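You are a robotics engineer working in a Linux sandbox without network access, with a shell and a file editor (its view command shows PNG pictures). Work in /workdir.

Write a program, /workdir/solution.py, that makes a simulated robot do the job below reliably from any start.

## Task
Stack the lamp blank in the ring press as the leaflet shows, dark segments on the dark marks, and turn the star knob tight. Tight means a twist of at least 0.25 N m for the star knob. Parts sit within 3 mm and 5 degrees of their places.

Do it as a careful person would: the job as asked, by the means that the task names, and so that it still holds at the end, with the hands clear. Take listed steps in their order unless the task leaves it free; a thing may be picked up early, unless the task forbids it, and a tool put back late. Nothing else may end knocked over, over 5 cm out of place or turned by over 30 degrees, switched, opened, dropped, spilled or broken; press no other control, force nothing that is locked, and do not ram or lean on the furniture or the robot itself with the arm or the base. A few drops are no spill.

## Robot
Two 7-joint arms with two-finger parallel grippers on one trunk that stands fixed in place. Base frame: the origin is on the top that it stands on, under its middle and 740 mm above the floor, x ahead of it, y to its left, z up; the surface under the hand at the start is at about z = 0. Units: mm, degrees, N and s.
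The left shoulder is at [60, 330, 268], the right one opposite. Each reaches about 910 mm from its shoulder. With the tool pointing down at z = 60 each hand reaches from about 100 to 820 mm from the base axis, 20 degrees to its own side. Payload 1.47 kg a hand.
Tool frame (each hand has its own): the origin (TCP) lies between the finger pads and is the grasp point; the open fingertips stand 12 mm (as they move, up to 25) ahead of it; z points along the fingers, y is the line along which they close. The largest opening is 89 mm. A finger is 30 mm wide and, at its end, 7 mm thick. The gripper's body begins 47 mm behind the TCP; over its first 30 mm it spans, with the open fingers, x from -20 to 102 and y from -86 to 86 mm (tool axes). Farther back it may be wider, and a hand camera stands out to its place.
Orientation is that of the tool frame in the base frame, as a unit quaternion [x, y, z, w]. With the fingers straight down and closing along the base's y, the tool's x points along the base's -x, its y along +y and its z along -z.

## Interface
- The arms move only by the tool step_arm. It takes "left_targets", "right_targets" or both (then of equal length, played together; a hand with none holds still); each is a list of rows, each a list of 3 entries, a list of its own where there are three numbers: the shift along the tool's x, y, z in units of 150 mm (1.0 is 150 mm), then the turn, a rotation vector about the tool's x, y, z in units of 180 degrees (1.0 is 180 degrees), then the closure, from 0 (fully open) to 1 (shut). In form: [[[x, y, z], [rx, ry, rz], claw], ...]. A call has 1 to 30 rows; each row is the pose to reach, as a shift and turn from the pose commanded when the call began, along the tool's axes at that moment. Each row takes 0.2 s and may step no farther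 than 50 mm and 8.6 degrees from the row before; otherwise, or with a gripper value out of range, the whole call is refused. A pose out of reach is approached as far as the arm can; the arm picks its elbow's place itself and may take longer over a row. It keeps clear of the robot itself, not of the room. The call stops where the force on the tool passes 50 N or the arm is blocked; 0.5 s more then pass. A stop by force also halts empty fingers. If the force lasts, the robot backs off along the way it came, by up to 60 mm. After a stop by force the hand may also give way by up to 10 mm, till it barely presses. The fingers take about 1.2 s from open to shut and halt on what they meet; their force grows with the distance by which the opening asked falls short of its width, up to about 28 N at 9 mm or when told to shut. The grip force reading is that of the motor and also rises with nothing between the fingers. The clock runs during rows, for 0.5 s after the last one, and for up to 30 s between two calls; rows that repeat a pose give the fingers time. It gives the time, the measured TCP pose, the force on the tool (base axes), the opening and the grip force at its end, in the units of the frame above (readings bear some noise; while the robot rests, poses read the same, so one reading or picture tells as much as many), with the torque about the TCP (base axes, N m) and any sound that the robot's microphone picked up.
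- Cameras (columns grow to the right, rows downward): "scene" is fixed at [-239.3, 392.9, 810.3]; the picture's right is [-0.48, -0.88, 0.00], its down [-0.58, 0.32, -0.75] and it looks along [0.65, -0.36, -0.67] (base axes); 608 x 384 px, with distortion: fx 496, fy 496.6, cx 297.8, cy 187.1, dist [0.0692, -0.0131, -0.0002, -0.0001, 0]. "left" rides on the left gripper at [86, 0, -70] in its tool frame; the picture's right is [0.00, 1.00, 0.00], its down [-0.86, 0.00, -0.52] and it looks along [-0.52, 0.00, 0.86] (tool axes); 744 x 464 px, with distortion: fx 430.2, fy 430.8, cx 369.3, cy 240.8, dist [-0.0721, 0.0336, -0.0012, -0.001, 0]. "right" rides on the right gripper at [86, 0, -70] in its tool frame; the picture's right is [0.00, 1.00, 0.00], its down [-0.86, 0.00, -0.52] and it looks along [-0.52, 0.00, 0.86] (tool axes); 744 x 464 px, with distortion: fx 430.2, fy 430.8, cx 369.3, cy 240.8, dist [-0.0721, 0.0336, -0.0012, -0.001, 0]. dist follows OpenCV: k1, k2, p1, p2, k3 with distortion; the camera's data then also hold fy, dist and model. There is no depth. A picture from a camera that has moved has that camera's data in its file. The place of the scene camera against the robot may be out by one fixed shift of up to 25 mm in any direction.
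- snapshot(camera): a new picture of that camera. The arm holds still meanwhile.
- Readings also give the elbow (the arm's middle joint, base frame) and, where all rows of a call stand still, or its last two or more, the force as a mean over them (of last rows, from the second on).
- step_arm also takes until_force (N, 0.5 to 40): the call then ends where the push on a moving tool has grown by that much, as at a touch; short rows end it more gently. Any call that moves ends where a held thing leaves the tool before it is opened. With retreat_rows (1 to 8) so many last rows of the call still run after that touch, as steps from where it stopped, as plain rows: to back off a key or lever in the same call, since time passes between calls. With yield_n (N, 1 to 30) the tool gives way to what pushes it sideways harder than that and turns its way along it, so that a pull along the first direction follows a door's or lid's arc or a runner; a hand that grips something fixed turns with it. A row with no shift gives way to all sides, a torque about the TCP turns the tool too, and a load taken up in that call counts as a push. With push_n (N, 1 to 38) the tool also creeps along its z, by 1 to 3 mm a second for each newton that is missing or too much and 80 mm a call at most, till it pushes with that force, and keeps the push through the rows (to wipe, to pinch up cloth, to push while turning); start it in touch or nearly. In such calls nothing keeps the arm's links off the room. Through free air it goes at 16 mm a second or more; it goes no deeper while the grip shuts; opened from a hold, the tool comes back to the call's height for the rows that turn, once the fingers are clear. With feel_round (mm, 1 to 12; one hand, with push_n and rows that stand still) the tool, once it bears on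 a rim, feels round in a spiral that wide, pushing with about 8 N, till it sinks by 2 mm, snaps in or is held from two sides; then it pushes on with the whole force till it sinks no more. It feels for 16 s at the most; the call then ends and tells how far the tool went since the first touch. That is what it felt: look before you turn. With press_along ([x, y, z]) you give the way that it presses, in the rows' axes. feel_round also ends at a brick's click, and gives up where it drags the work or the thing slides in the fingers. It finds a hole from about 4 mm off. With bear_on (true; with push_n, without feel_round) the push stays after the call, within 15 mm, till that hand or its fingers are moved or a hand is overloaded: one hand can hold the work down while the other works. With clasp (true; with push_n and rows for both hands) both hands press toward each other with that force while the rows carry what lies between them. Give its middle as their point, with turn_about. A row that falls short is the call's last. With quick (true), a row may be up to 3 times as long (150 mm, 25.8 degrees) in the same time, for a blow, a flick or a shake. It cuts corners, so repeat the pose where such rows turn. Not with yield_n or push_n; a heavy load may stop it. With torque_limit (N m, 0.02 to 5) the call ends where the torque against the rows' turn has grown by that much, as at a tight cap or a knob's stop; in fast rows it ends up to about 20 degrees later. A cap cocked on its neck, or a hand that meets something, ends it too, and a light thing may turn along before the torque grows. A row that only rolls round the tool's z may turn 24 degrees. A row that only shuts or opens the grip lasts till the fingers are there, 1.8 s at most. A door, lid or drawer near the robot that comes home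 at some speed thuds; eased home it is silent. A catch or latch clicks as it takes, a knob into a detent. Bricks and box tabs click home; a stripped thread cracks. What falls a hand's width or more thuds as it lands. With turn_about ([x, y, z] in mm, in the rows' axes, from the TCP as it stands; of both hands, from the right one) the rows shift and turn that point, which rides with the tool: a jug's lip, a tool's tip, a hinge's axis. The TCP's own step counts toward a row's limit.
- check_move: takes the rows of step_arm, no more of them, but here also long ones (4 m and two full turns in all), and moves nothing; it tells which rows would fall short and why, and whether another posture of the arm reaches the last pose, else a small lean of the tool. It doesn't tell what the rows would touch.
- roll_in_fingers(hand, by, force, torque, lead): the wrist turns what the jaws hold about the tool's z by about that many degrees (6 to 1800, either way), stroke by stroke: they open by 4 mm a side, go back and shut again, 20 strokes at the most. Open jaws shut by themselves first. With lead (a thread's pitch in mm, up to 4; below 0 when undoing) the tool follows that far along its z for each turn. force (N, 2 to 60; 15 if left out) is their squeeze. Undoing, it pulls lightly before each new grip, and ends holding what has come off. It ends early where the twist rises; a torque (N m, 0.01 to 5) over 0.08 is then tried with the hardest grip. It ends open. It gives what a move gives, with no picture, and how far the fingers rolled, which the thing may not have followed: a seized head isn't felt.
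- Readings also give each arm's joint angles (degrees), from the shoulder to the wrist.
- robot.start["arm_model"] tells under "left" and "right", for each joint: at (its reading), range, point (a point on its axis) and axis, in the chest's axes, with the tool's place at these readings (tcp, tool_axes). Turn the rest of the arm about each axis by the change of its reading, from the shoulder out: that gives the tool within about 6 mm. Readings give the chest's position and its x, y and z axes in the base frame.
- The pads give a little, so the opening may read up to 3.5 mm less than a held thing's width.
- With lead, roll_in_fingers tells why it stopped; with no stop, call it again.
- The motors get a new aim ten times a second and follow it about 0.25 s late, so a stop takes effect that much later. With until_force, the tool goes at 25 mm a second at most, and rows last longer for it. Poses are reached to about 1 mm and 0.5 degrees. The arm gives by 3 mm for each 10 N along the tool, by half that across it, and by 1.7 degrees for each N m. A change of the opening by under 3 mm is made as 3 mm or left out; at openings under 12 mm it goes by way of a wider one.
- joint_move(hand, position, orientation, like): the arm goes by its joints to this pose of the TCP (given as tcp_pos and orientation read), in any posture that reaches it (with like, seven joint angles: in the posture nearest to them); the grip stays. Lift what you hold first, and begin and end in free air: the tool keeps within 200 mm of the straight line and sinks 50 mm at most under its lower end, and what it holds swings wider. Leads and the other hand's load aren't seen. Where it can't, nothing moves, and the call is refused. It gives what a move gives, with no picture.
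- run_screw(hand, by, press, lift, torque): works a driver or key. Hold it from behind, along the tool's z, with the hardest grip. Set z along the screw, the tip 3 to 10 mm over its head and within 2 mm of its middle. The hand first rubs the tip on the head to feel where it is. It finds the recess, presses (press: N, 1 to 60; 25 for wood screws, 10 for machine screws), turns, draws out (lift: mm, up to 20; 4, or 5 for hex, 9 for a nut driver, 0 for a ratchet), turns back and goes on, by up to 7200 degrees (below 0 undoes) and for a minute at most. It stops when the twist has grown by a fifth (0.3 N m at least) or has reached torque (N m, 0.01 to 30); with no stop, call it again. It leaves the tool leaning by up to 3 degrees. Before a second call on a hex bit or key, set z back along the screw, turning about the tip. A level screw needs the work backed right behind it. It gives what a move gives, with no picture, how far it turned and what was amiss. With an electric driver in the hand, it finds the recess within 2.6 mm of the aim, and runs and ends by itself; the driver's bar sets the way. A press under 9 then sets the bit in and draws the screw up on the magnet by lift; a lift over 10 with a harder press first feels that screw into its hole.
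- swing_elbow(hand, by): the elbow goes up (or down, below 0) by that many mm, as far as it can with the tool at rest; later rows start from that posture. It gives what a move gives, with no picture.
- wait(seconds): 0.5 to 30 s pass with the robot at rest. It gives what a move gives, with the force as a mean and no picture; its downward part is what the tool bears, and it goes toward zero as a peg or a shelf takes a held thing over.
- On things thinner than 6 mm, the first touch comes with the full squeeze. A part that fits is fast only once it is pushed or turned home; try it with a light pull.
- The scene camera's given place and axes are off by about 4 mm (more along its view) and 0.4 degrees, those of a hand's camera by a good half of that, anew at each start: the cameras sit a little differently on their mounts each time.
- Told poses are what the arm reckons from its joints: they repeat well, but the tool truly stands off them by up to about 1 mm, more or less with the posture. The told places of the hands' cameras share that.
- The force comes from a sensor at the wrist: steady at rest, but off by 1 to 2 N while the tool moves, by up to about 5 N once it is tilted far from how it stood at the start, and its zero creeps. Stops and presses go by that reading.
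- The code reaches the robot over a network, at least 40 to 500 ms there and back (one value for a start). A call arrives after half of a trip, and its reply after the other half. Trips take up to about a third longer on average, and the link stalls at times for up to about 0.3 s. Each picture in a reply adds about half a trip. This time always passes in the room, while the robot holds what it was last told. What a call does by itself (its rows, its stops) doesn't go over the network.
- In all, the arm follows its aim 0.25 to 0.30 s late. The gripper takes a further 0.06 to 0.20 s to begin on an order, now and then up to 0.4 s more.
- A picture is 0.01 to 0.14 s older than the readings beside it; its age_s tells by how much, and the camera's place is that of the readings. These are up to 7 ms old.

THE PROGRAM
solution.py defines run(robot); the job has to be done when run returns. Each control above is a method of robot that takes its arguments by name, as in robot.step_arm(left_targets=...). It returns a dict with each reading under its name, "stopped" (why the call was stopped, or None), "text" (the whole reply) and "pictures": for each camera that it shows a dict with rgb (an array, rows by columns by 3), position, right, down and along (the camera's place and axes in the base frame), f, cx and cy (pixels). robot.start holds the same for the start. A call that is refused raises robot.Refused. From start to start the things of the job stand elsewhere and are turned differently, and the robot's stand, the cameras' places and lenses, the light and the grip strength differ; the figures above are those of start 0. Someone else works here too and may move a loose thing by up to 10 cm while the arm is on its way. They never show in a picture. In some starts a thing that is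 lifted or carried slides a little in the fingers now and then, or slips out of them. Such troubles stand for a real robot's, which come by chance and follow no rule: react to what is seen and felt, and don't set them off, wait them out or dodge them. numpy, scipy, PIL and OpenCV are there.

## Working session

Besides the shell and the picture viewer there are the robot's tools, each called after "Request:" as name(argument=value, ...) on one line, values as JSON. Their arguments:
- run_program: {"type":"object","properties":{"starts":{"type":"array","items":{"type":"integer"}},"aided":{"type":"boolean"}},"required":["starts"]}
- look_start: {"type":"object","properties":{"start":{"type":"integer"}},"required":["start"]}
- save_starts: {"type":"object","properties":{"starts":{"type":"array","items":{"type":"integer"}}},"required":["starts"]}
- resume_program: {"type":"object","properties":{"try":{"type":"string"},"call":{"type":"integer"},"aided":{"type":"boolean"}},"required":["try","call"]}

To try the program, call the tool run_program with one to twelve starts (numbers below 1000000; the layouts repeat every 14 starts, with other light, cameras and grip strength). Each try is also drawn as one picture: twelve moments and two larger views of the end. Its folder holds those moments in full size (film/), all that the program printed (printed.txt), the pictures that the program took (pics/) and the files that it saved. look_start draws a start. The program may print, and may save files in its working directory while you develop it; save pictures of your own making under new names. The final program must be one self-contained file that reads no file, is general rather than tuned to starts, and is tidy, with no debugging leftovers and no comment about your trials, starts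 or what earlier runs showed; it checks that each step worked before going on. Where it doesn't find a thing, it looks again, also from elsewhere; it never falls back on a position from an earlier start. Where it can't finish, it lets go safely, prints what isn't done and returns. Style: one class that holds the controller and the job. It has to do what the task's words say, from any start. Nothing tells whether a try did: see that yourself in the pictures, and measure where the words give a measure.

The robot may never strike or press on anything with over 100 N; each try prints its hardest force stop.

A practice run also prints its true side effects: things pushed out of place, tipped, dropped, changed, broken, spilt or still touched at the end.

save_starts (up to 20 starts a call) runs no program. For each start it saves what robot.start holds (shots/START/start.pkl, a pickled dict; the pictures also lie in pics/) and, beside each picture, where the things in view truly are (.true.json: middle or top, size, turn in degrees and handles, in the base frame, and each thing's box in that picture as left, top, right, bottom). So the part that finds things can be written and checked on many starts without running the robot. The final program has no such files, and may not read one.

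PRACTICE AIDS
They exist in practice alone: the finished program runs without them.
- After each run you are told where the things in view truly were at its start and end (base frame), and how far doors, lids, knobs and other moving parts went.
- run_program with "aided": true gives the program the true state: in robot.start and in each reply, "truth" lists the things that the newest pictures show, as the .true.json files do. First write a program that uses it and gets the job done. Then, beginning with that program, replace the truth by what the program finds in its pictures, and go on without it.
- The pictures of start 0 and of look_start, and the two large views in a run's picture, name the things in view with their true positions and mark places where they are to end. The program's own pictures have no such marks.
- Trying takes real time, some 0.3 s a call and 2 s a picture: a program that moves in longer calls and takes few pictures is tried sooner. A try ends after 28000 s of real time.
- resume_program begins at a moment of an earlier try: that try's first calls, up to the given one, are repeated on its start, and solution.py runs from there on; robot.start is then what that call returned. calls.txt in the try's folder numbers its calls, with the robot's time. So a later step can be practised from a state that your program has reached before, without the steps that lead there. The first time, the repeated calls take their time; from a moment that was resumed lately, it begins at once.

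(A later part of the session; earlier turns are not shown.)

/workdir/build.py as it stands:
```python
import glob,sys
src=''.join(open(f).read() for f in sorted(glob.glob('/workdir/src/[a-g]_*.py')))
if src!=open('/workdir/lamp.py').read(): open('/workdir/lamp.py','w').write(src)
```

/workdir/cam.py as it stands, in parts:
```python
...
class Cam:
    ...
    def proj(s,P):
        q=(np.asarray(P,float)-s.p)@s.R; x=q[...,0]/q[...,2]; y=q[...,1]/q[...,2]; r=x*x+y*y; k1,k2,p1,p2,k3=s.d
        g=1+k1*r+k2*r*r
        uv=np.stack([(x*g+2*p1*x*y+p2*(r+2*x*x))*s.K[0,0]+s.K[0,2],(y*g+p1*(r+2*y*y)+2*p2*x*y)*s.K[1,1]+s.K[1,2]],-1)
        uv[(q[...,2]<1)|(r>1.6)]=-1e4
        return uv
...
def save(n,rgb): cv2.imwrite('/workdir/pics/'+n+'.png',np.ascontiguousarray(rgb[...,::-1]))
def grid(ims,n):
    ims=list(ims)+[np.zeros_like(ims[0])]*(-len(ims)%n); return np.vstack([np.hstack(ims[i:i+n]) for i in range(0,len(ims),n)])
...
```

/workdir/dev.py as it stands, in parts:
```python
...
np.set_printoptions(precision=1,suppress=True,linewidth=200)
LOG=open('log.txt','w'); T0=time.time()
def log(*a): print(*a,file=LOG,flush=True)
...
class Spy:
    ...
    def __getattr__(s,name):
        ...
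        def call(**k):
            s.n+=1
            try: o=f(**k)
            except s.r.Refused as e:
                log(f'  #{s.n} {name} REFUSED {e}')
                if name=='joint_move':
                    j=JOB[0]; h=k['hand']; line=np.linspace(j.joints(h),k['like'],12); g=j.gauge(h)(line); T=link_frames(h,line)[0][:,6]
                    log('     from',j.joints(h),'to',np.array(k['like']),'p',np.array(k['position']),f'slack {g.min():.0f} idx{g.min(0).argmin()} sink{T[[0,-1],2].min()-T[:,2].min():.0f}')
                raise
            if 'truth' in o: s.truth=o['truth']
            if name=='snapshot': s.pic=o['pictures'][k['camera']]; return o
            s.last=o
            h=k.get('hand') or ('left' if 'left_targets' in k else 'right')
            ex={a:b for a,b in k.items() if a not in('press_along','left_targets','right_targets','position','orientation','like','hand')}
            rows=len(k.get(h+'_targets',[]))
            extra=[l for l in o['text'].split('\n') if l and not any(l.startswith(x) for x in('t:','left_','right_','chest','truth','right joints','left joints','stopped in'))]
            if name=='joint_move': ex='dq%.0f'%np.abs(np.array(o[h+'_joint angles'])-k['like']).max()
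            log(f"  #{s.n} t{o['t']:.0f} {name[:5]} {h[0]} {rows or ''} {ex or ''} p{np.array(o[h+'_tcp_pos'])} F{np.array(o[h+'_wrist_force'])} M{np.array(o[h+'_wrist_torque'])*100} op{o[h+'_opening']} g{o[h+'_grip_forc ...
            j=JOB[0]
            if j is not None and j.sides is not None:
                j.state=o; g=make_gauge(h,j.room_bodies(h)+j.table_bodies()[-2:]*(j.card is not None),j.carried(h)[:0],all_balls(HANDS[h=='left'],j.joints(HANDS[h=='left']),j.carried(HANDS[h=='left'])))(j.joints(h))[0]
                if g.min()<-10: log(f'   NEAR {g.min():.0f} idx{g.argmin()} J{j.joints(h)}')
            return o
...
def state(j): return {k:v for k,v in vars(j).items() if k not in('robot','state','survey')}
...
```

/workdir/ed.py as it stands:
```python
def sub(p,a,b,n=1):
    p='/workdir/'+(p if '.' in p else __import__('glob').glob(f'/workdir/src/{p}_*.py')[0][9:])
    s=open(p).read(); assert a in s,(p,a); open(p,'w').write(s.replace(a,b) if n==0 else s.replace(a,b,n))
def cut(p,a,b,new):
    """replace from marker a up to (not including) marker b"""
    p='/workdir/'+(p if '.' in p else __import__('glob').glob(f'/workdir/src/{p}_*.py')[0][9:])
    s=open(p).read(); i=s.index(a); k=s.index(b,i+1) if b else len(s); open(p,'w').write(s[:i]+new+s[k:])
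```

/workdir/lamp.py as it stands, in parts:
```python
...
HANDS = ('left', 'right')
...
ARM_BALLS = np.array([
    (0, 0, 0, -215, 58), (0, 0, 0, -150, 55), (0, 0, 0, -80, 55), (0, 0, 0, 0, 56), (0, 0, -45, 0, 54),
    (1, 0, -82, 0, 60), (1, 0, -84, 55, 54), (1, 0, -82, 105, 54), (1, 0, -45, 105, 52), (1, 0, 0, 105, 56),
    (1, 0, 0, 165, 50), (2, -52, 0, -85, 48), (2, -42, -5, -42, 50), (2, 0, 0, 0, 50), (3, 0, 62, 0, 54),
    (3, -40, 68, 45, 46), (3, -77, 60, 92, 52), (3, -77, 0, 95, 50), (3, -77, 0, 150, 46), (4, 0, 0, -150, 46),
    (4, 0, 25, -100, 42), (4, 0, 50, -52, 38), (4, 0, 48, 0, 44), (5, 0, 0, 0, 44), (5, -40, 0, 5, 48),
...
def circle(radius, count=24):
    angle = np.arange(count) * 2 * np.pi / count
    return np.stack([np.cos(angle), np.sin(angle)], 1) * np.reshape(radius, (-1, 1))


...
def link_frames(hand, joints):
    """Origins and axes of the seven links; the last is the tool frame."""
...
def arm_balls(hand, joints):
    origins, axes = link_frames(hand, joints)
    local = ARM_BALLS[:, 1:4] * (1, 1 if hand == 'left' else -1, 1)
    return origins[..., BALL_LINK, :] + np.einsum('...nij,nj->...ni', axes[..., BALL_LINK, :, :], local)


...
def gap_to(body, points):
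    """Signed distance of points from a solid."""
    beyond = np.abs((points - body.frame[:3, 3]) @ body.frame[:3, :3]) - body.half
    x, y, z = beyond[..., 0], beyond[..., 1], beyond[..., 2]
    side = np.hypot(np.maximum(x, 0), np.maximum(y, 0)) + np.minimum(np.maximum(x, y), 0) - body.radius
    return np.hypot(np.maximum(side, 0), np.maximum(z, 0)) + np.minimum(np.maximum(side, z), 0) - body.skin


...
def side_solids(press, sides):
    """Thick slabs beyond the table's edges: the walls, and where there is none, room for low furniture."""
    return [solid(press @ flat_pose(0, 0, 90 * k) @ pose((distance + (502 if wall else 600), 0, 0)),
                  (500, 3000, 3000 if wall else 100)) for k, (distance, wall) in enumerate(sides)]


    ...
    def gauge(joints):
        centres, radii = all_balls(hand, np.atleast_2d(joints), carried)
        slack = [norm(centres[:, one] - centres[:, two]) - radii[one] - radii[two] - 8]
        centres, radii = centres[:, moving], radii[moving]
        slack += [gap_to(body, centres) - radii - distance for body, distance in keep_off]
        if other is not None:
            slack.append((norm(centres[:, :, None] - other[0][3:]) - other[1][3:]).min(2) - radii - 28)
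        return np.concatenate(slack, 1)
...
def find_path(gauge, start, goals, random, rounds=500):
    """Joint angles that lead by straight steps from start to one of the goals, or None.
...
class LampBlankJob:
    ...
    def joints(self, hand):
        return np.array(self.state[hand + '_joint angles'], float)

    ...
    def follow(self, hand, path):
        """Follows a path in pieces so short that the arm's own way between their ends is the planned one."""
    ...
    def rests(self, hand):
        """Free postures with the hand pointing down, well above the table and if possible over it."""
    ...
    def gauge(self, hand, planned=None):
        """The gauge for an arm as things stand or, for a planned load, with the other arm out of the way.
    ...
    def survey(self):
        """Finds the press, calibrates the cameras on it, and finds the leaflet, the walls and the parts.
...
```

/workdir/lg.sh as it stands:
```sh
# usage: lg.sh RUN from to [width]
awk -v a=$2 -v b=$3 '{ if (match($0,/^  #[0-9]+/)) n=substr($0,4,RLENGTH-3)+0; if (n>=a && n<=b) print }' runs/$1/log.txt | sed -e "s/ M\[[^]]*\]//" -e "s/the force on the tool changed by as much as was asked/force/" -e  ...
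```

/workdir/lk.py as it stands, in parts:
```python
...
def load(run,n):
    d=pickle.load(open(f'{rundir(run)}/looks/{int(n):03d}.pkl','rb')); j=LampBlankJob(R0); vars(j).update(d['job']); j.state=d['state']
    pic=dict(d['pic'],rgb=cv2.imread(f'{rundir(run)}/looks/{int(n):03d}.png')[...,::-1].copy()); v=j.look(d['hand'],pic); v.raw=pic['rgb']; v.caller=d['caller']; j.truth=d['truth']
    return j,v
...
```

```bash
cd /workdir && ls runs/039_start95 runs/039_start95/film | head -40; grep -n "leant" runs/018_start12/log.txt runs/037_start17/log.txt | cut -c1-330
```

```text
runs/039_start95:
calls.txt
film
film.png
log.txt
looks
pics
printed.txt
solution.py
states
travel239.pkl

runs/039_start95/film:
00_0s.png
01_46s.png
02_82s.png
03_121s.png
04_170s.png
05_239s.png
06_338s.png
07_475s.png
08_651s.png
09_763s.png
10_893s.png
11_1023s.png
runs/018_start12/log.txt:59:  #332 t679 step_ l 21 {'torque_limit': 0.3} p[439.5 -54.9 186. ] F[-0.5 -2.7 -0.4] M[-11. -26.  16.] op55.6 g23.2  the left forearm leant on something, up to 16 N
runs/018_start12/log.txt:63:the left forearm leant on something, up to 16 N
runs/018_start12/log.txt:68:  #334 t680 step_ l 21 {'torque_limit': 0.45} p[439.5 -54.9 186. ] F[-0.1 -1.9 -0.5] M[-20. -18.  -7.] op55.6 g22.1 STOP stopped in row 2 (left hand): the arm was blocked (forearm on something outside) the left forearm leant on something, up to 44 N | hardest press of base, trunk or arm so far: 41 N |
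runs/018_start12/log.txt:76:  #336 t681 step_ l 1  p[440.5 -54.5 188.5] F[ 0.6 -0.1 -0.3] M[-1.  9. -3.] op69.5 g0.1  the left forearm leant on something, up to 36 N | hardest press of base, trunk or arm so far: 41 N | stops so far: 1
runs/018_start12/log.txt:77:  #337 t683 step_ l 6  p[441.1 -53.4 258.5] F[ 0.6 -0.1 -0.4] M[-1.  8. -4.] op69.5 g0.0  the left forearm leant on something, up to 29 N | hardest press of base, trunk or arm so far: 41 N | stops so far: 1
runs/037_start17/log.txt:327:  #201 t402 joint r  dq44 p[  49.6 -171.6  549.5] F[ 0.  -0.1  0.1] M[ -7. -11.  -1.] op88.7 g0.0 STOP stopped (right hand): the arm was blocked (upper arm on something outside) the right upper arm leant on something, up to 20 N | stops so far: 1 | stopped (right hand): the arm was blocked (upper arm
```

View /workdir/runs/039_start95/film/05_239s.png

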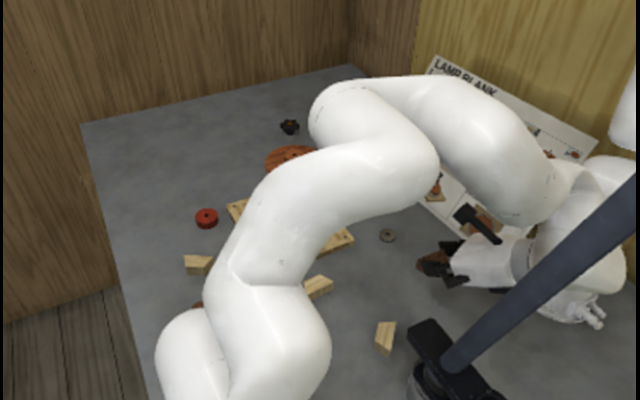

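```bash
cd /workdir; bash lg.sh 037_start17 190 206 230; sed -n 1,12p runs/039_start95/log.txt | cut -c1-200; grep -n NEAR runs/039_start95/log.txt | cut -c1-120 | head
```

```text
  #190 t379 step_ l 17 {uf4.0} p[835.2  12.3 141.8] F[-0.1 -0.2  0.6] op3.1 g25.1 STOP stopped in row 14: force 
 touch_down[left (835.2,12.5,142.7 y52.1 t116.4)] -> -0.91 [6s]
  #191 t380 step_ l 1  p[835.3  12.3 141.9] F[-0.1 -0.4  0.3] op49.9 g0.1  
  #192 t382 step_ l 6  p[796.2  61.4 172.2] F[ 0.  -0.6  0.1] op49.9 g0.1  
  #193 t383 joint l  dq5 p[800.3  76.8 179.2] F[ 0.1 -0.4  0.1] op49.9 g0.1  
  #194 t384 joint l  dq5 p[811.6  58.1 251.9] F[ 0.4 -0.4  0.2] op49.9 g0.0  
  #195 t387 joint l  dq6 p[769.8 -33.9 425.8] F[ 0.1 -0.4  0.4] op49.9 g0.0  
  #196 look left by look_from
  #197 t389 joint l  dq4 p[757.3 182.7 368.2] F[ 0.  -0.5  0.3] op49.9 g0.0  
  #198 t390 joint l  dq1 p[655.6 305.7 323.2] F[-0.1 -0.4  0.4] op49.9 g0.0  
  #199 t392 joint l  dq2 p[543.3 392.4 337.7] F[ 0.1 -0.2  0.7] op49.9 g0.0  
  #200 t399 joint r  dq5 p[-150.2 -235.4  418.7] F[-0.5 -0.1 -0.2] op88.7 g0.0  
  #201 t402 joint r  dq44 p[  49.6 -171.6  549.5] F[ 0.  -0.1  0.1] op88.7 g0.0 STOP stopped: the arm was blocked (upper arm on something outside) the right upper arm leant on something, up to 20 N | stops so far: 1 | stopped (rig
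   NEAR -15 idx179 J[-32.   52.8 135.5 101.   25.  123.2 -46.9]
  #202 t404 joint r  dq1 p[192.1 -12.  472.2] F[ 0.  -0.5 -0.2] op88.7 g0.1  stops so far: 1
  #203 t406 joint r  dq1 p[373.8  26.6 344.7] F[ 0.  -0.3 -0.2] op88.7 g0.0  stops so far: 1
  #204 t408 joint r  dq1 p[560.  -76.1 296.5] F[-0.3  0.5 -0.2] op88.7 g0.1  stops so far: 1
  #205 t411 joint r  dq0 p[ 676.1 -252.6  409.6] F[ 0.1  0.  -0.4] op88.7 g0.2  stops so far: 1
  #206 look right by look_from
 find_card 2 (772.7,-184.5,3.4 y179.8 t0.4) was (769.9,-185.9,0.9 y179.8 t0.6) [ 888.  -184.6   79.1] true [890.0, -185.0, 76.0] yaw-90 tilt99
 move_card[list64] -> True [52s]
  #1 look left by look_round
  #2 t3 joint l  dq3 p[332.6 207.7 414. ] F[ 0.3  0.  -0.1] M[ 0.  5. -2.] op88.9 g0.1  
  #3 look left by look_round
  #4 t6 joint l  dq1 p[332.7 207.6 414.1] F[ 0.1 -0.2  0.2] M[ 2.  1. -1.] op88.9 g0.0  
  #5 look left by look_round
  #6 t9 joint l  dq2 p[332.8 208.  414. ] F[-0.2  0.1  0. ] M[-1. -3.  0.] op88.9 g0.0  
  #7 look left by look_round
  #8 look right by look_round
  #9 t13 joint r  dq0 p[ 363.3 -144.9  379.1] F[0.3 0.1 0. ] M[0. 6. 2.] op88.9 g0.1  
  #10 look right by look_round
  #11 t16 joint r  dq2 p[ 363.5 -145.3  379.3] F[ 0.4  0.  -0.1] M[-1.  6.  1.] op88.9 g0.1  
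  #12 look right by look_round
34:   NEAR -17 idx181 J[ 37.3 -23.   -4.5 114.6  -1.7  88.3 123.2]
168:   NEAR -27 idx181 J[ 15.5 -70.3  21.   91.1  20.9 135.7 -83.2]
185:   NEAR -17 idx181 J[   9.5  -71.7    9.   110.9   -5.7  139.5 -142.1]
```

```bash
cd /workdir && cat > t35.py <<'E'
from lk import *
def show(run,n,h,q,tag):
    ns=sorted(int(os.path.basename(f)[:3]) for f in glob.glob(f'runs/{run}/looks/*.pkl'))
    j,v=load(run,min(x for x in ns if x>=n)); q=np.array(q,float)
    O,A=link_frames(h,q); B=arm_balls(h,q)
    for b in side_solids(j.press,j.sides):
        g=gap_to(b,B)-ARM_BALLS[:,4]; g[:4]=999
        if g.min()<40:
            d=b.frame[:3,0]; print(tag,'ball',g.argmin(),round(g.min(),1),'elbow gap',round(float(gap_to(b,O[2])),1),'dir in link2',d@A[2]*(1,1 if h=='left' else -1,1),'gaps',g[9:18].round())
show('039_start95',126,'right',[123.1,-24.8,34,90,.5,113.3,-116.7],'CONTACT')
show('037_start17',201,'right',[-32,52.8,135.5,101,25,123.2,-46.9],'CONTACT(after back-off?)')
show('039_start95',126,'right',[15.5,-70.3,21,91.1,20.9,135.7,-83.2],'free')
show('039_start95',126,'right',[9.5,-71.7,9,110.9,-5.7,139.5,-142.1],'free')
show('039_start95',126,'right',[37.3,-23,-4.5,114.6,-1.7,88.3,123.2],'free')
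E
python3 t35.py; cat ov.py | head -40; cat runs/039_start95/calls.txt | sed -n 115,120p | cut -c1-300
```

```text
CONTACT ball 12 16.8 elbow gap 70.1 dir in link2 [-0.33 -0.88  0.35] gaps [63. 48. 35. 17. 20. 71. 84. 74. 24.]
CONTACT(after back-off?) ball 12 9.0 elbow gap 77.6 dir in link2 [-0.82 -0.38  0.42] gaps [ 58.  39.  23.   9.  28.  47.  87. 110.  92.]
free ball 14 -2.7 elbow gap 105.1 dir in link2 [-0.43  0.87  0.25] gaps [74. 65. 56. 52. 55. -3. 10. 22. 78.]
free ball 14 7.2 elbow gap 121.1 dir in link2 [-0.21  0.97  0.16] gaps [84. 80. 76. 74. 71.  7. 18. 28. 89.]
free ball 14 6.7 elbow gap 112.6 dir in link2 [-0.49  0.84  0.24] gaps [ 75.  67.  59.  56.  63.   7.  34.  60. 114.]
from cam import *; import kin
ARM=np.array([
 (0,0,0,-215,58),(0,0,0,-150,55),(0,0,0,-80,55),(0,0,0,0,56),(0,0,-45,0,54),
 (1,0,-95,0,60),(1,0,-100,55,54),(1,0,-95,105,54),(1,0,-45,105,52),(1,0,0,105,56),(1,0,0,165,50),
 (2,-52,0,-85,48),(2,-42,-5,-42,50),(2,0,0,0,50),
 (3,0,62,0,54),(3,-40,68,45,46),(3,-77,60,92,52),(3,-77,0,95,50),(3,-77,0,150,46),
 (4,0,0,-150,46),(4,0,25,-100,42),(4,0,50,-52,38),(4,0,48,0,44),
 (5,0,0,0,44),(5,-40,0,5,48),(5,-76,0,0,50),(5,-76,0,50,44),(5,-76,0,90,42)],float)
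def sph(h,q):
    P,R=kin.frames(h,q); L=ARM[:,0].astype(int); v=ARM[:,1:4]*[1,1 if h=='left' else -1,1]
    return P[...,L,:]+np.einsum('...nij,nj->...ni',R[...,L,:,:],v),ARM[:,4]
def draw(c,qs,k=1):
    im=cv2.resize(c.rgb,None,fx=k,fy=k); m=np.zeros(im.shape[:2],np.uint8)
    for h,q in qs.items():
        C,r=sph(h,q); uv=c.proj(C); d=(C-c.p)@c.R[:,2]
        for u,rr,dd in zip(uv,r,d):
            if u[0]>-1e3: cv2.circle(m,(int(u[0]*k),int(u[1]*k)),int(rr/dd*c.K[0,0]*k),255,-1)
    cv2.drawContours(im,cv2.findContours(m,cv2.RETR_LIST,cv2.CHAIN_APPROX_NONE)[0],-1,(255,0,0),1); return im
if __name__=='__main__':
    ims=[]
    for n,q in [('h',[54.1,-33.5,-16.7,125.7,-9.2,86.7,-139.4]),('i',[59.8,-36.8,-47.2,96.5,-27.7,108.4,-170]),('j',[59.8,-36.8,-47.2,96.5,-27.7,108.4,-170])]:
        ims.append(cv2.resize(draw(snap(f'runs/005_start8/snap_{n}.pkl'),{'left':q})[::-1,::-1],(608,384)))
    for s in [1,2,8,9,6,31]:
        st=pickle.load(open(f'shots/{s}/start.pkl','rb')); ims.append(draw(Cam(st['pictures']['scene']),{h:st[h+'_joint angles'] for h in kin.SH}))
    save('a',grid(ims,3))
    for q in ([56.7,-25.2,-7.5,126.1,-19.5,90.7,-68.6],[47.7,-22.1,-10.1,99.5,-4.4,102,-143],[55.3,-17.3,-16.6,101.6,-5.0,95.1,-141.0],[52.8,-15.2,-5.1,124.5,-19.9,92.3,-39.0]):
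        C,r=sph('right',q); print((C[:,1]-r).min(),(C[:,1]-r).argmin())
    c=snap('runs/005_start8/snap_k.pkl'); c2=snap('runs/005_start8/snap_j.pkl');c3=snap('runs/005_start8/snap_i.pkl')
    for cc,pts in ((c,[(397,0),(397,100)]),(c2,[(1085-744,0),(1122-744,455)]),(c3,[(55,0),(52,60),(88,460)])):
        for u,v in pts:
            r=cc.ray([[743-u,463-v]])[0]; print(cc.p+r*(-cc.p[1]/r[1]))
115 221.8 s joint_move
116 223.3 s joint_move
117 224.5 s joint_move
118 226.3 s joint_move
119 227.5 s joint_move
120 228.7 s joint_move
```

```bash
cd /workdir && cat > /tmp/e2.py <<'E'
from ed import *
sub('a',"(2, -42, -5, -42, 50), (2, 0, 0, 0, 50),","(2, -40, -12, -40, 55), (2, 0, -18, 0, 56),")
E
PYTHONPATH=.:$PYTHONPATH python3 /tmp/e2.py; python3 t35.py; cat > t36.py <<'E'
from lk import *
from cam import Cam
ims=[]
for s in [1,2,8,9,6,31]:
    st=pickle.load(open(f'shots/{s}/start.pkl','rb')); c=Cam(st['pictures']['scene']); im=c.rgb.copy()
    for h in HANDS:
        C=arm_balls(h,np.array(st[h+'_joint angles'])); uv=c.proj(C); d=(C-c.p)@c.R[:,2]; m=np.zeros(im.shape[:2],np.uint8)
        for u,rr,dd in zip(uv,ARM_BALLS[:,4],d):
            if u[0]>-1e3: cv2.circle(m,(int(u[0]),int(u[1])),int(rr/dd*c.K[0,0]),255,-1)
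        cv2.drawContours(im,cv2.findContours(m,cv2.RETR_LIST,cv2.CHAIN_APPROX_NONE)[0],-1,(255,0,0),1)
    ims.append(im)
save('a',grid(ims,3))
E
python3 t36.py
```

```text
CONTACT ball 13 -1.6 elbow gap 70.1 dir in link2 [-0.33 -0.88  0.35] gaps [63. 48. 35.  6. -2. 71. 84. 74. 24.]
CONTACT(after back-off?) ball 12 2.1 elbow gap 77.6 dir in link2 [-0.82 -0.38  0.42] gaps [ 58.  39.  23.   2.  15.  47.  87. 110.  92.]
free ball 14 -2.7 elbow gap 105.1 dir in link2 [-0.43  0.87  0.25] gaps [74. 65. 56. 53. 65. -3. 10. 22. 78.]
free ball 14 7.2 elbow gap 121.1 dir in link2 [-0.21  0.97  0.16] gaps [84. 80. 76. 76. 83.  7. 18. 28. 89.]
free ball 14 6.7 elbow gap 112.6 dir in link2 [-0.49  0.84  0.24] gaps [ 75.  67.  59.  57.  72.   7.  34.  60. 114.]
```

View /workdir/pics/a.png

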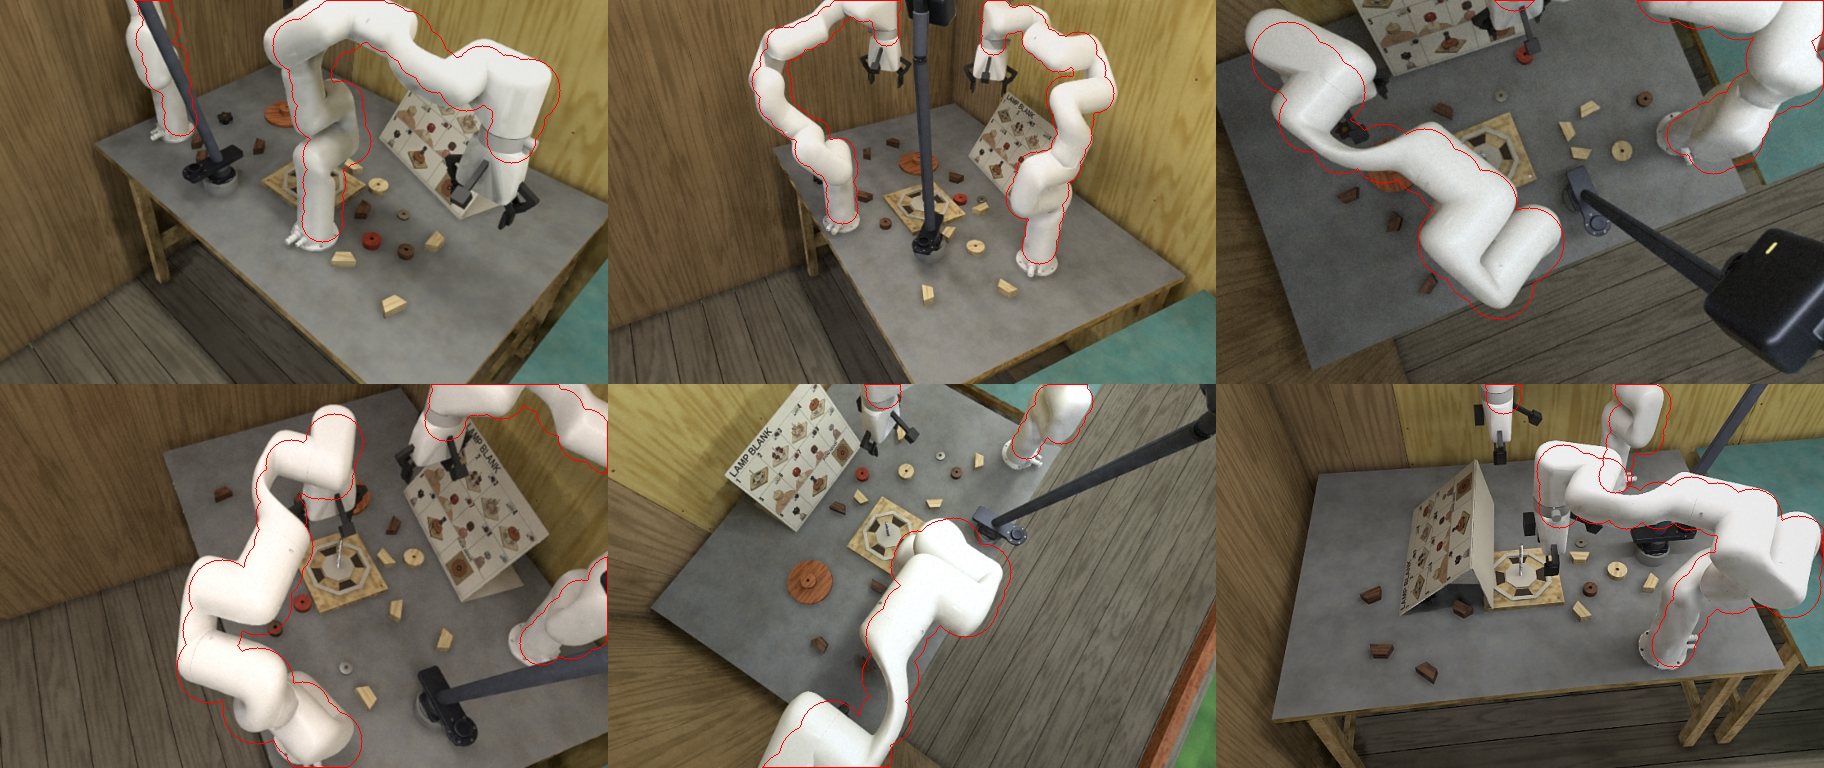

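```bash
cd /workdir && sed -n 160,172p runs/039_start95/log.txt | cut -c1-170; echo; bash lg.sh 039_start87 255 290 260 | head -70; echo; bash lg.sh 039_start99 40 52 260
```

```text
 plan_transfer[[dark segment(926.2,200.3,-0.0 y-9.8 t0.0)]] -> plan[left dark segment(926.2,200.3,-0.0 y-9.8 t0.0) lean56 w57.4 play18 c358 spot(180.0,-120.0,0.0 y0.0 t0.
pick(plan[left dark segment(926.2,200.3,-0.0 y-9.8 t0.0) lean56 w57.4 play18 c358 spot(180.0,-120.0,0.0 y0.0 t0.0)]) real178
  #91 t170 step_ l 1  p[147.1  34.2 501.3] F[-0.1  0.1 -0.2] M[-1. -1.  0.] op74.9 g0.1  
  #92 t176 joint r  dq0 p[ 445.6 -180.7  273.9] F[ 0.2 -0.1 -0.4] M[-2.  4.  2.] op42.2 g0.0  
  #93 t178 joint r  dq1 p[ 339.6 -321.8  365.6] F[0.1 0.1 0. ] M[-2. -1.  3.] op42.2 g0.1  
  #94 t179 joint r  dq1 p[ 184.2 -397.6  402.2] F[-0.2  0.2 -0.2] M[-5. -4.  5.] op42.2 g0.2  
  #95 t181 joint r  dq3 p[ 111.3 -280.2  500.4] F[ 0.2 -0.4 -0.1] M[6. 3. 0.] op42.2 g0.1  
  #96 t184 joint r  dq27 p[ -54.  -183.3  529. ] F[ 0.3 -0.4 -0.1] M[6. 6. 3.] op42.2 g0.1  
   NEAR -27 idx181 J[ 15.5 -70.3  21.   91.1  20.9 135.7 -83.2]
  #97 t186 joint r  dq4 p[  88.3 -341.2  532.6] F[ 0.3 -0.2 -0.4] M[4. 4. 2.] op42.2 g0.1  
  #98 t187 joint l  dq4 p[266.4 -74.4 518.3] F[0.4 0.  0.2] M[-1.  3. -2.] op74.9 g0.0  
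  #99 t189 joint l  dq5 p[ 444.5 -130.6  500.4] F[ 0.3  0.2 -0.3] M[-2.  2. -1.] op74.9 g0.0  
  #100 t190 joint l  dq2 p[ 647.1 -111.5  428. ] F[ 0.5 -0.3  0.4] M[3. 8. 3.] op74.9 g0.0  

  #255 t502 step_ r 2  p[451.9   1.2 137.6] F[0.4 0.4 0. ] op42.0 g0.2  
 lies_at True share1.00 n62 off1.3 (451.6,12.6,18.0 y-44.9) true [452.0, 13.0, 31.0] yaw-45 tilt0
 leave_seated[(451.6,12.6,18.0 y-44.9) 101.10 (452.3,1.7,137.6 y45.2 t143.8)] -> None [4s]
 put_in -> None [33s]
=== state 255 stack 7 loose 7 unseen 430
 plan -> plan[left pale segment(31.0,120.9,0.0 y-36.5) lean36 w30.0 play18 c332 spotNone] [4s]
pick(plan[left pale segment(31.0,120.9,0.0 y-36.5) lean36 w30.0 play18 c332 spotNone]) real508
  #256 t507 step_ l 1  p[147.7 261.  522.3] F[ 0.2 -0.1  0.3] op47.6 g0.0  
  #257 t508 joint r  dq2 p[458.3   6.4 141.6] F[ 0.3  0.7 -0.3] op42.0 g0.1  
  #258 t510 joint r  dq1 p[461.9   8.4 144.5] F[ 0.2  0.4 -0.2] op42.0 g0.0  
  #259 t511 joint r  dq1 p[587.    7.4 263. ] F[0.1 0.9 0.1] op42.0 g0.0  
  #260 t514 joint r  dq1 p[ 661.3 -247.8  359.4] F[0.1 0.5 0.2] op42.0 g0.1  
  #261 t517 joint l  dq56 p[ 18.9 144.8 554. ] F[-0.7 -0.2  0.5] op47.6 g0.0  
  #262 joint_move REFUSED it found no way there; nothing moved
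     from [ 65.6 -29.4 -11.8 103.5  48.6 137.2 -93.8] to [ 76.6 -33.5 -20.5 119.3  75.3 100.  -41.5] p [ 36.    9.4 615.4] slack 70 idx562 sink0
  #263 t519 joint l  dq1 p[ 11.4  72.4 581.4] F[-1.1 -0.1  0.8] op47.6 g0.1  
  #264 t520 joint l  dq2 p[ 35.5   9.2 615.8] F[-1.6 -0.5  1.1] op47.6 g0.2  
  #265 joint_move REFUSED it found no way there; nothing moved
     from [ 74.9 -33.2 -19.4 119.3  75.9 100.7 -41.7] to [ 87.6 -37.7 -29.1 135.2 101.9  62.8  10.7] p [164.  -81.3 593.4] slack 88 idx557 sink0
  #266 t522 joint l  dq2 p[ 92.  -42.4 628.1] F[-1.8 -0.8  1.1] op47.6 g0.1  
  #267 t524 joint l  dq3 p[164.3 -81.3 593.4] F[-1.6 -0.6  1.2] op47.6 g0.0  
  #268 t526 joint l  dq3 p[239.1 -89.7 372.1] F[-1.4 -0.3  0.8] op47.6 g0.0  
  #269 t528 joint l  dq3 p[113.7  58.2 127.5] F[-0.6 -0.3  0.5] op47.6 g0.0  
  #270 joint_move REFUSED it found no way there; nothing moved
     from [109.1 -45.6 -46.9 166.7 157.9 -11.5 111.9] to [115.4 -47.6 -49.2 171.3 167.1 -22.  135. ] p [ 35.3 126.8 101.3] slack -3 idx72 sink0
  #271 t529 joint l  dq2 p[ 72.8  90.9 111.1] F[-1.  -0.3  0.5] op47.6 g0.0  
  #272 joint_move REFUSED it found no way there; nothing moved
     from [112.3 -47.2 -47.1 169.4 161.1 -16.7 125.7] to [115.4 -47.6 -49.2 171.3 167.1 -22.  135. ] p [ 35.3 126.8 101.3] slack -3 idx72 sink0
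  #273 t531 joint l  dq2 p[ 54.3 108.3 105.4] F[-0.6 -0.2  0.4] op47.6 g0.2  
  #274 joint_move REFUSED it found no way there; nothing moved
     from [113.1 -46.7 -48.  170.2 165.8 -19.2 128.3] to [115.4 -47.6 -49.2 171.3 167.1 -22.  135. ] p [ 35.3 126.8 101.3] slack -3 idx72 sink0
  #275 t532 joint l  dq2 p[ 44.5 117.3 103.4] F[-0.7 -0.1  0.2] op47.6 g0.0  
  #276 joint_move REFUSED it found no way there; nothing moved
     from [113.4 -46.7 -48.7 170.8 168.  -20.4 129.5] to [115.4 -47.6 -49.2 171.3 167.1 -22.  135. ] p [ 35.3 126.8 101.3] slack -3 idx72 sink0
  #277 joint_move REFUSED it found no way there; nothing moved
     from [113.4 -46.7 -48.7 170.8 168.  -20.4 129.5] to [118.7 -50.9 -47.2 172.1 159.5 -23.  147. ] p [ 35.3 126.8 101.3] slack -3 idx72 sink0
  #278 joint_move REFUSED it found no way there; nothing moved
     from [113.4 -46.7 -48.7 170.8 168.  -20.4 129.5] to [116.  -48.8 -48.  171.4 163.7 -21.7 138.2] p [ 39.1 122.6 102.2] slack -2 idx72 sink0
  #279 joint_move REFUSED it found no way there; nothing moved
     from [113.4 -46.7 -48.7 170.8 168.  -20.4 129.5] to [114.7 -47.7 -48.3 171.1 165.9 -21.  133.9] p [ 41.6 120.1 102.7] slack -2 idx72 sink0
  #280 joint_move REFUSED it found no way there; nothing moved
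     from [113.4 -46.7 -48.7 170.8 168.  -20.4 129.5] to [114.1 -47.2 -48.5 171.  166.9 -20.7 131.7] p [ 43.  118.8 103. ] slack -1 idx72 sink0
  #281 joint_move REFUSED it found no way there; nothing moved
     from [113.4 -46.7 -48.7 170.8 168.  -20.4 129.5] to [120.3 -52.6 -46.3 172.6 155.6 -23.6 153. ] p [ 35.3 126.8 101.3] slack -3 idx72 sink0
  #282 joint_move REFUSED it found no way there; nothing moved
     from [113.4 -46.7 -48.7 170.8 168.  -20.4 129.5] to [116.9 -49.7 -47.5 171.7 161.8 -22.  141.2] p [ 38.6 123.3 102. ] slack -2 idx72 sink0
  #283 joint_move REFUSED it found no way there; nothing moved
     from [113.4 -46.7 -48.7 170.8 168.  -20.4 129.5] to [115.1 -48.2 -48.1 171.3 164.9 -21.2 135.4] p [ 41.1 120.7 102.6] slack -2 idx72 sink0
  #284 joint_move REFUSED it found no way there; nothing moved
     from [113.4 -46.7 -48.7 170.8 168.  -20.4 129.5] to [114.3 -47.4 -48.4 171.  166.5 -20.8 132.4] p [ 42.7 119.1 102.9] slack -1 idx72 sink0
 TRAVEL FAILED left
 pick -> False [22s]
=== state 284 stack 7 loose 7 unseen 430
 plan -> plan[right pale segment(31.0,120.9,0.0 y-36.5) lean20 w30 play18 c370 spot(-60.0,180.0,0.0 y45.0)] [4s]
pick(plan[right pale segment(31.0,120.9,0.0 y-36.5) lean20 w30 play18 c370 spot(-60.0,180.0,0.0 y45.0)]) real534
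  #285 t539 step_ r 1  p[ 661.3 -247.8  359.2] F[0.3 0.5 0.1] op48.1 g0.0  
  #286 t541 joint l  dq4 p[180.1  18.  195.5] F[-0.8 -0.1  0.3] op47.6 g0.0  
  #287 t543 joint l  dq8 p[304.3 -25.9 341.2] F[-0.9 -0.2  0.6] op47.6 g0.0  
  #288 t545 joint l  dq2 p[196.2 -75.9 486.4] F[-1.3 -0.4  0.8] op47.6 g0.1  
  #289 t547 joint l  dq2 p[ 39.  -24.1 608.8] F[-2.1 -0.8  1. ] op47.6 g0.1  
  #290 t548 joint l  dq2 p[-110.4  119.6  655.2] F[-1.8 -0.7  1.1] op47.6 g0.0  

  #40 t70 step_ l 2  p[ 105.7 -183.3  137.1] F[ 0.2  0.  -0.2] op42.0 g0.0  
 lies_at True share0.92 n57 off0.3 (135.3,-190.2,18.0 y179.9) true [135.0, -191.0, 31.0] yaw-180 tilt0
 leave_seated[(135.3,-190.2,18.0 y179.9) 102.80 (106.3,-183.4,137.3 y-90.1 t144.0)] -> None [3s]
 put_in -> None [23s]
=== state 40 stack 1 loose 13 unseen 379
 plan -> plan[left dark segment(212.2,-370.7,0.0 y110.2) lean36 w30.0 play18 c86 spotNone] [3s]
pick(plan[left dark segment(212.2,-370.7,0.0 y110.2) lean36 w30.0 play18 c86 spotNone]) real96
  #41 t74 step_ l 1  p[ 105.8 -183.3  137.2] F[ 0.2  0.2 -0.1] op47.9 g0.0  
  #42 t105 joint l  dq2 p[ 134.4 -208.9  181.5] F[0.  0.1 0.4] op47.9 g0.0  
  #43 t106 joint l  dq1 p[ 169.4 -221.   196.2] F[ 0.  -0.2 -0.2] op47.9 g0.0  
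  #44 joint_move REFUSED it found no way there; nothing moved
     from [ 28.1   7.9  42.6 134.2 -56.   -3.3  23.7] to [ 33.1  23.1  41.9 110.4 -42.1  17.3  -7. ] p [ 244.9 -302.8  223.2] slack -14 idx1045 sink0
  #45 t107 joint l  dq0 p[ 209.3 -267.8  215. ] F[ 0.3  0.1 -0.3] op47.9 g0.0  
  #46 joint_move REFUSED it found no way there; nothing moved
     from [ 31.   15.4  42.  122.3 -48.9   7.1   8.2] to [ 33.1  23.1  41.9 110.4 -42.1  17.3  -7. ] p [ 244.9 -302.8  223.2] slack -14 idx1045 sink0
  #47 t108 joint l  dq2 p[ 227.4 -287.2  220.4] F[ 0.1  0.1 -0.2] op47.9 g0.1  
  #48 joint_move REFUSED it found no way there; nothing moved
     from [ 30.5  19.9  43.7 116.1 -47.3  12.7   1.6] to [ 33.1  23.1  41.9 110.4 -42.1  17.3  -7. ] p [ 244.9 -302.8  223.2] slack -14 idx1045 sink0
  #49 joint_move REFUSED it found no way there; nothing moved
     from [ 30.5  19.9  43.7 116.1 -47.3  12.7   1.6] to [ 31.8  21.5  42.8 113.3 -44.7  15.   -2.7] p [ 236.5 -295.3  222.2] slack -13 idx1045 sink0
 TRAVEL FAILED left
 pick -> False [62s]
=== state 49 stack 1 loose 13 unseen 379
 plan -> plan[left dark segment(212.2,-370.7,0.0 y110.2) lean36 w30.0 play18 c93 spotNone] [4s]
pick(plan[left dark segment(212.2,-370.7,0.0 y110.2) lean36 w30.0 play18 c93 spotNone]) real163
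  #50 t112 step_ l 1  p[ 227.1 -286.9  220.3] F[ 0.   0.1 -0.1] op47.9 g0.1  
  #51 t143 joint l  dq1 p[ 256.7 -316.3  215.8] F[ 0.1  0.1 -0.2] op47.9 g0.0  
  #52 t144 joint l  dq2 p[ 270.1 -340.6  207.8] F[ 0.3  0.1 -0.1] op47.9 g0.1  
```

```bash
cd /workdir && for r in runs/03[789]*; do echo -n "$(basename $r) $(grep -c ' joint [lr] ' $r/log.txt): "; grep -oE "joint [lr]  dq[0-9]+ p\[[^]]*\]" $r/log.txt | awk '{d=substr($3,3)+0; if(d>=14){ $1=""; printf "%s;", $0}}' | sed 's/\.[0-9]//g; s/  */ /g'; echo; done | cut -c1-420
```

```text
037_start17 127:  l dq31 p[-73. 97 540]; l dq27 p[-273 5 419]; r dq44 p[ 49 -171 549]; r dq30 p[ -67 -202 449];
037_start3 167:  l dq77 p[-94 429 682];
037_start71 71: 
037_start79 136: 
037_start81 161: 
038_start17 164:  l dq141 p[-71 166 616];
038_start80 130:  l dq25 p[-56 207 663];
038_start82 108: 
038_start85 188:  r dq35 p[176 50 600];
038_start86 223:  r dq33 p[ -48 -184 429. ];
038_start92 196:  l dq23 p[282 217 136]; r dq27 p[166 191 344];
039_start76 149:  r dq18 p[309 43 327];
039_start77 122:  r dq21 p[496 -34 463]; r dq27 p[ 467 -198 135]; r dq19 p[ 464 -126 190];
039_start83 124: 
039_start87 195:  l dq23 p[813 5 370]; l dq56 p[ 18 144 554. ];
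039_start95 167:  r dq27 p[ -54. -183 529. ]; r dq24 p[-211 -151 524. ];
039_start99 297:  r dq21 p[235 175 106]; l dq14 p[379 73 485]; l dq17 p[430 289 436];
```

```bash
cd /workdir && cat > /tmp/e3.py <<'E'
import re
s=open('dev.py').read()
s=s.replace("""            if name=='joint_move': ex='dq%.0f'%np.abs(np.array(o[h+'_joint angles'])-k['like']).max()
""","""            if name=='joint_move':
                ex='dq%.0f'%np.abs(np.array(o[h+'_joint angles'])-k['like']).max()
                print(json.dumps([s.n,h,list(JOB[0].joints(h)),list(k['like']),o[h+'_joint angles'],o['t']-JOB[0].state['t'],list(JOB[0].joints(HANDS[h=='left']))]),file=MOVES,flush=True)
""")
s=s.replace("""                    j=JOB[0]; h=k['hand']; line=""","""                    j=JOB[0]; h=k['hand']; print(json.dumps([s.n,h,list(j.joints(h)),list(k['like']),None,0,list(j.joints(HANDS[h=='left']))]),file=MOVES,flush=True); line=""")
s=s.replace("LOG=open('log.txt','w');","LOG=open('log.txt','w'); MOVES=open('moves.txt','w');")
open('dev.py','w').write(s)
E
python3 /tmp/e3.py; cat > s7.py <<'E'
j.survey()
for it in range(110):
    h=HANDS[it%2]; r=j.rests(h); ok=np.flatnonzero(r.cost<120); i=j.random.choice(ok)
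    path=find_path(j.gauge(h),j.joints(h),r.joints[i:i+1],j.random,150)
    if path is not None: j.follow(h,path)
E
echo '{"script":"/workdir/s7.py"}' > conf.json; python3 build.py; cp stub.py solution.py; cat stub.py
```

```text
import sys; sys.path.insert(0,'/workdir')
from dev import run
```

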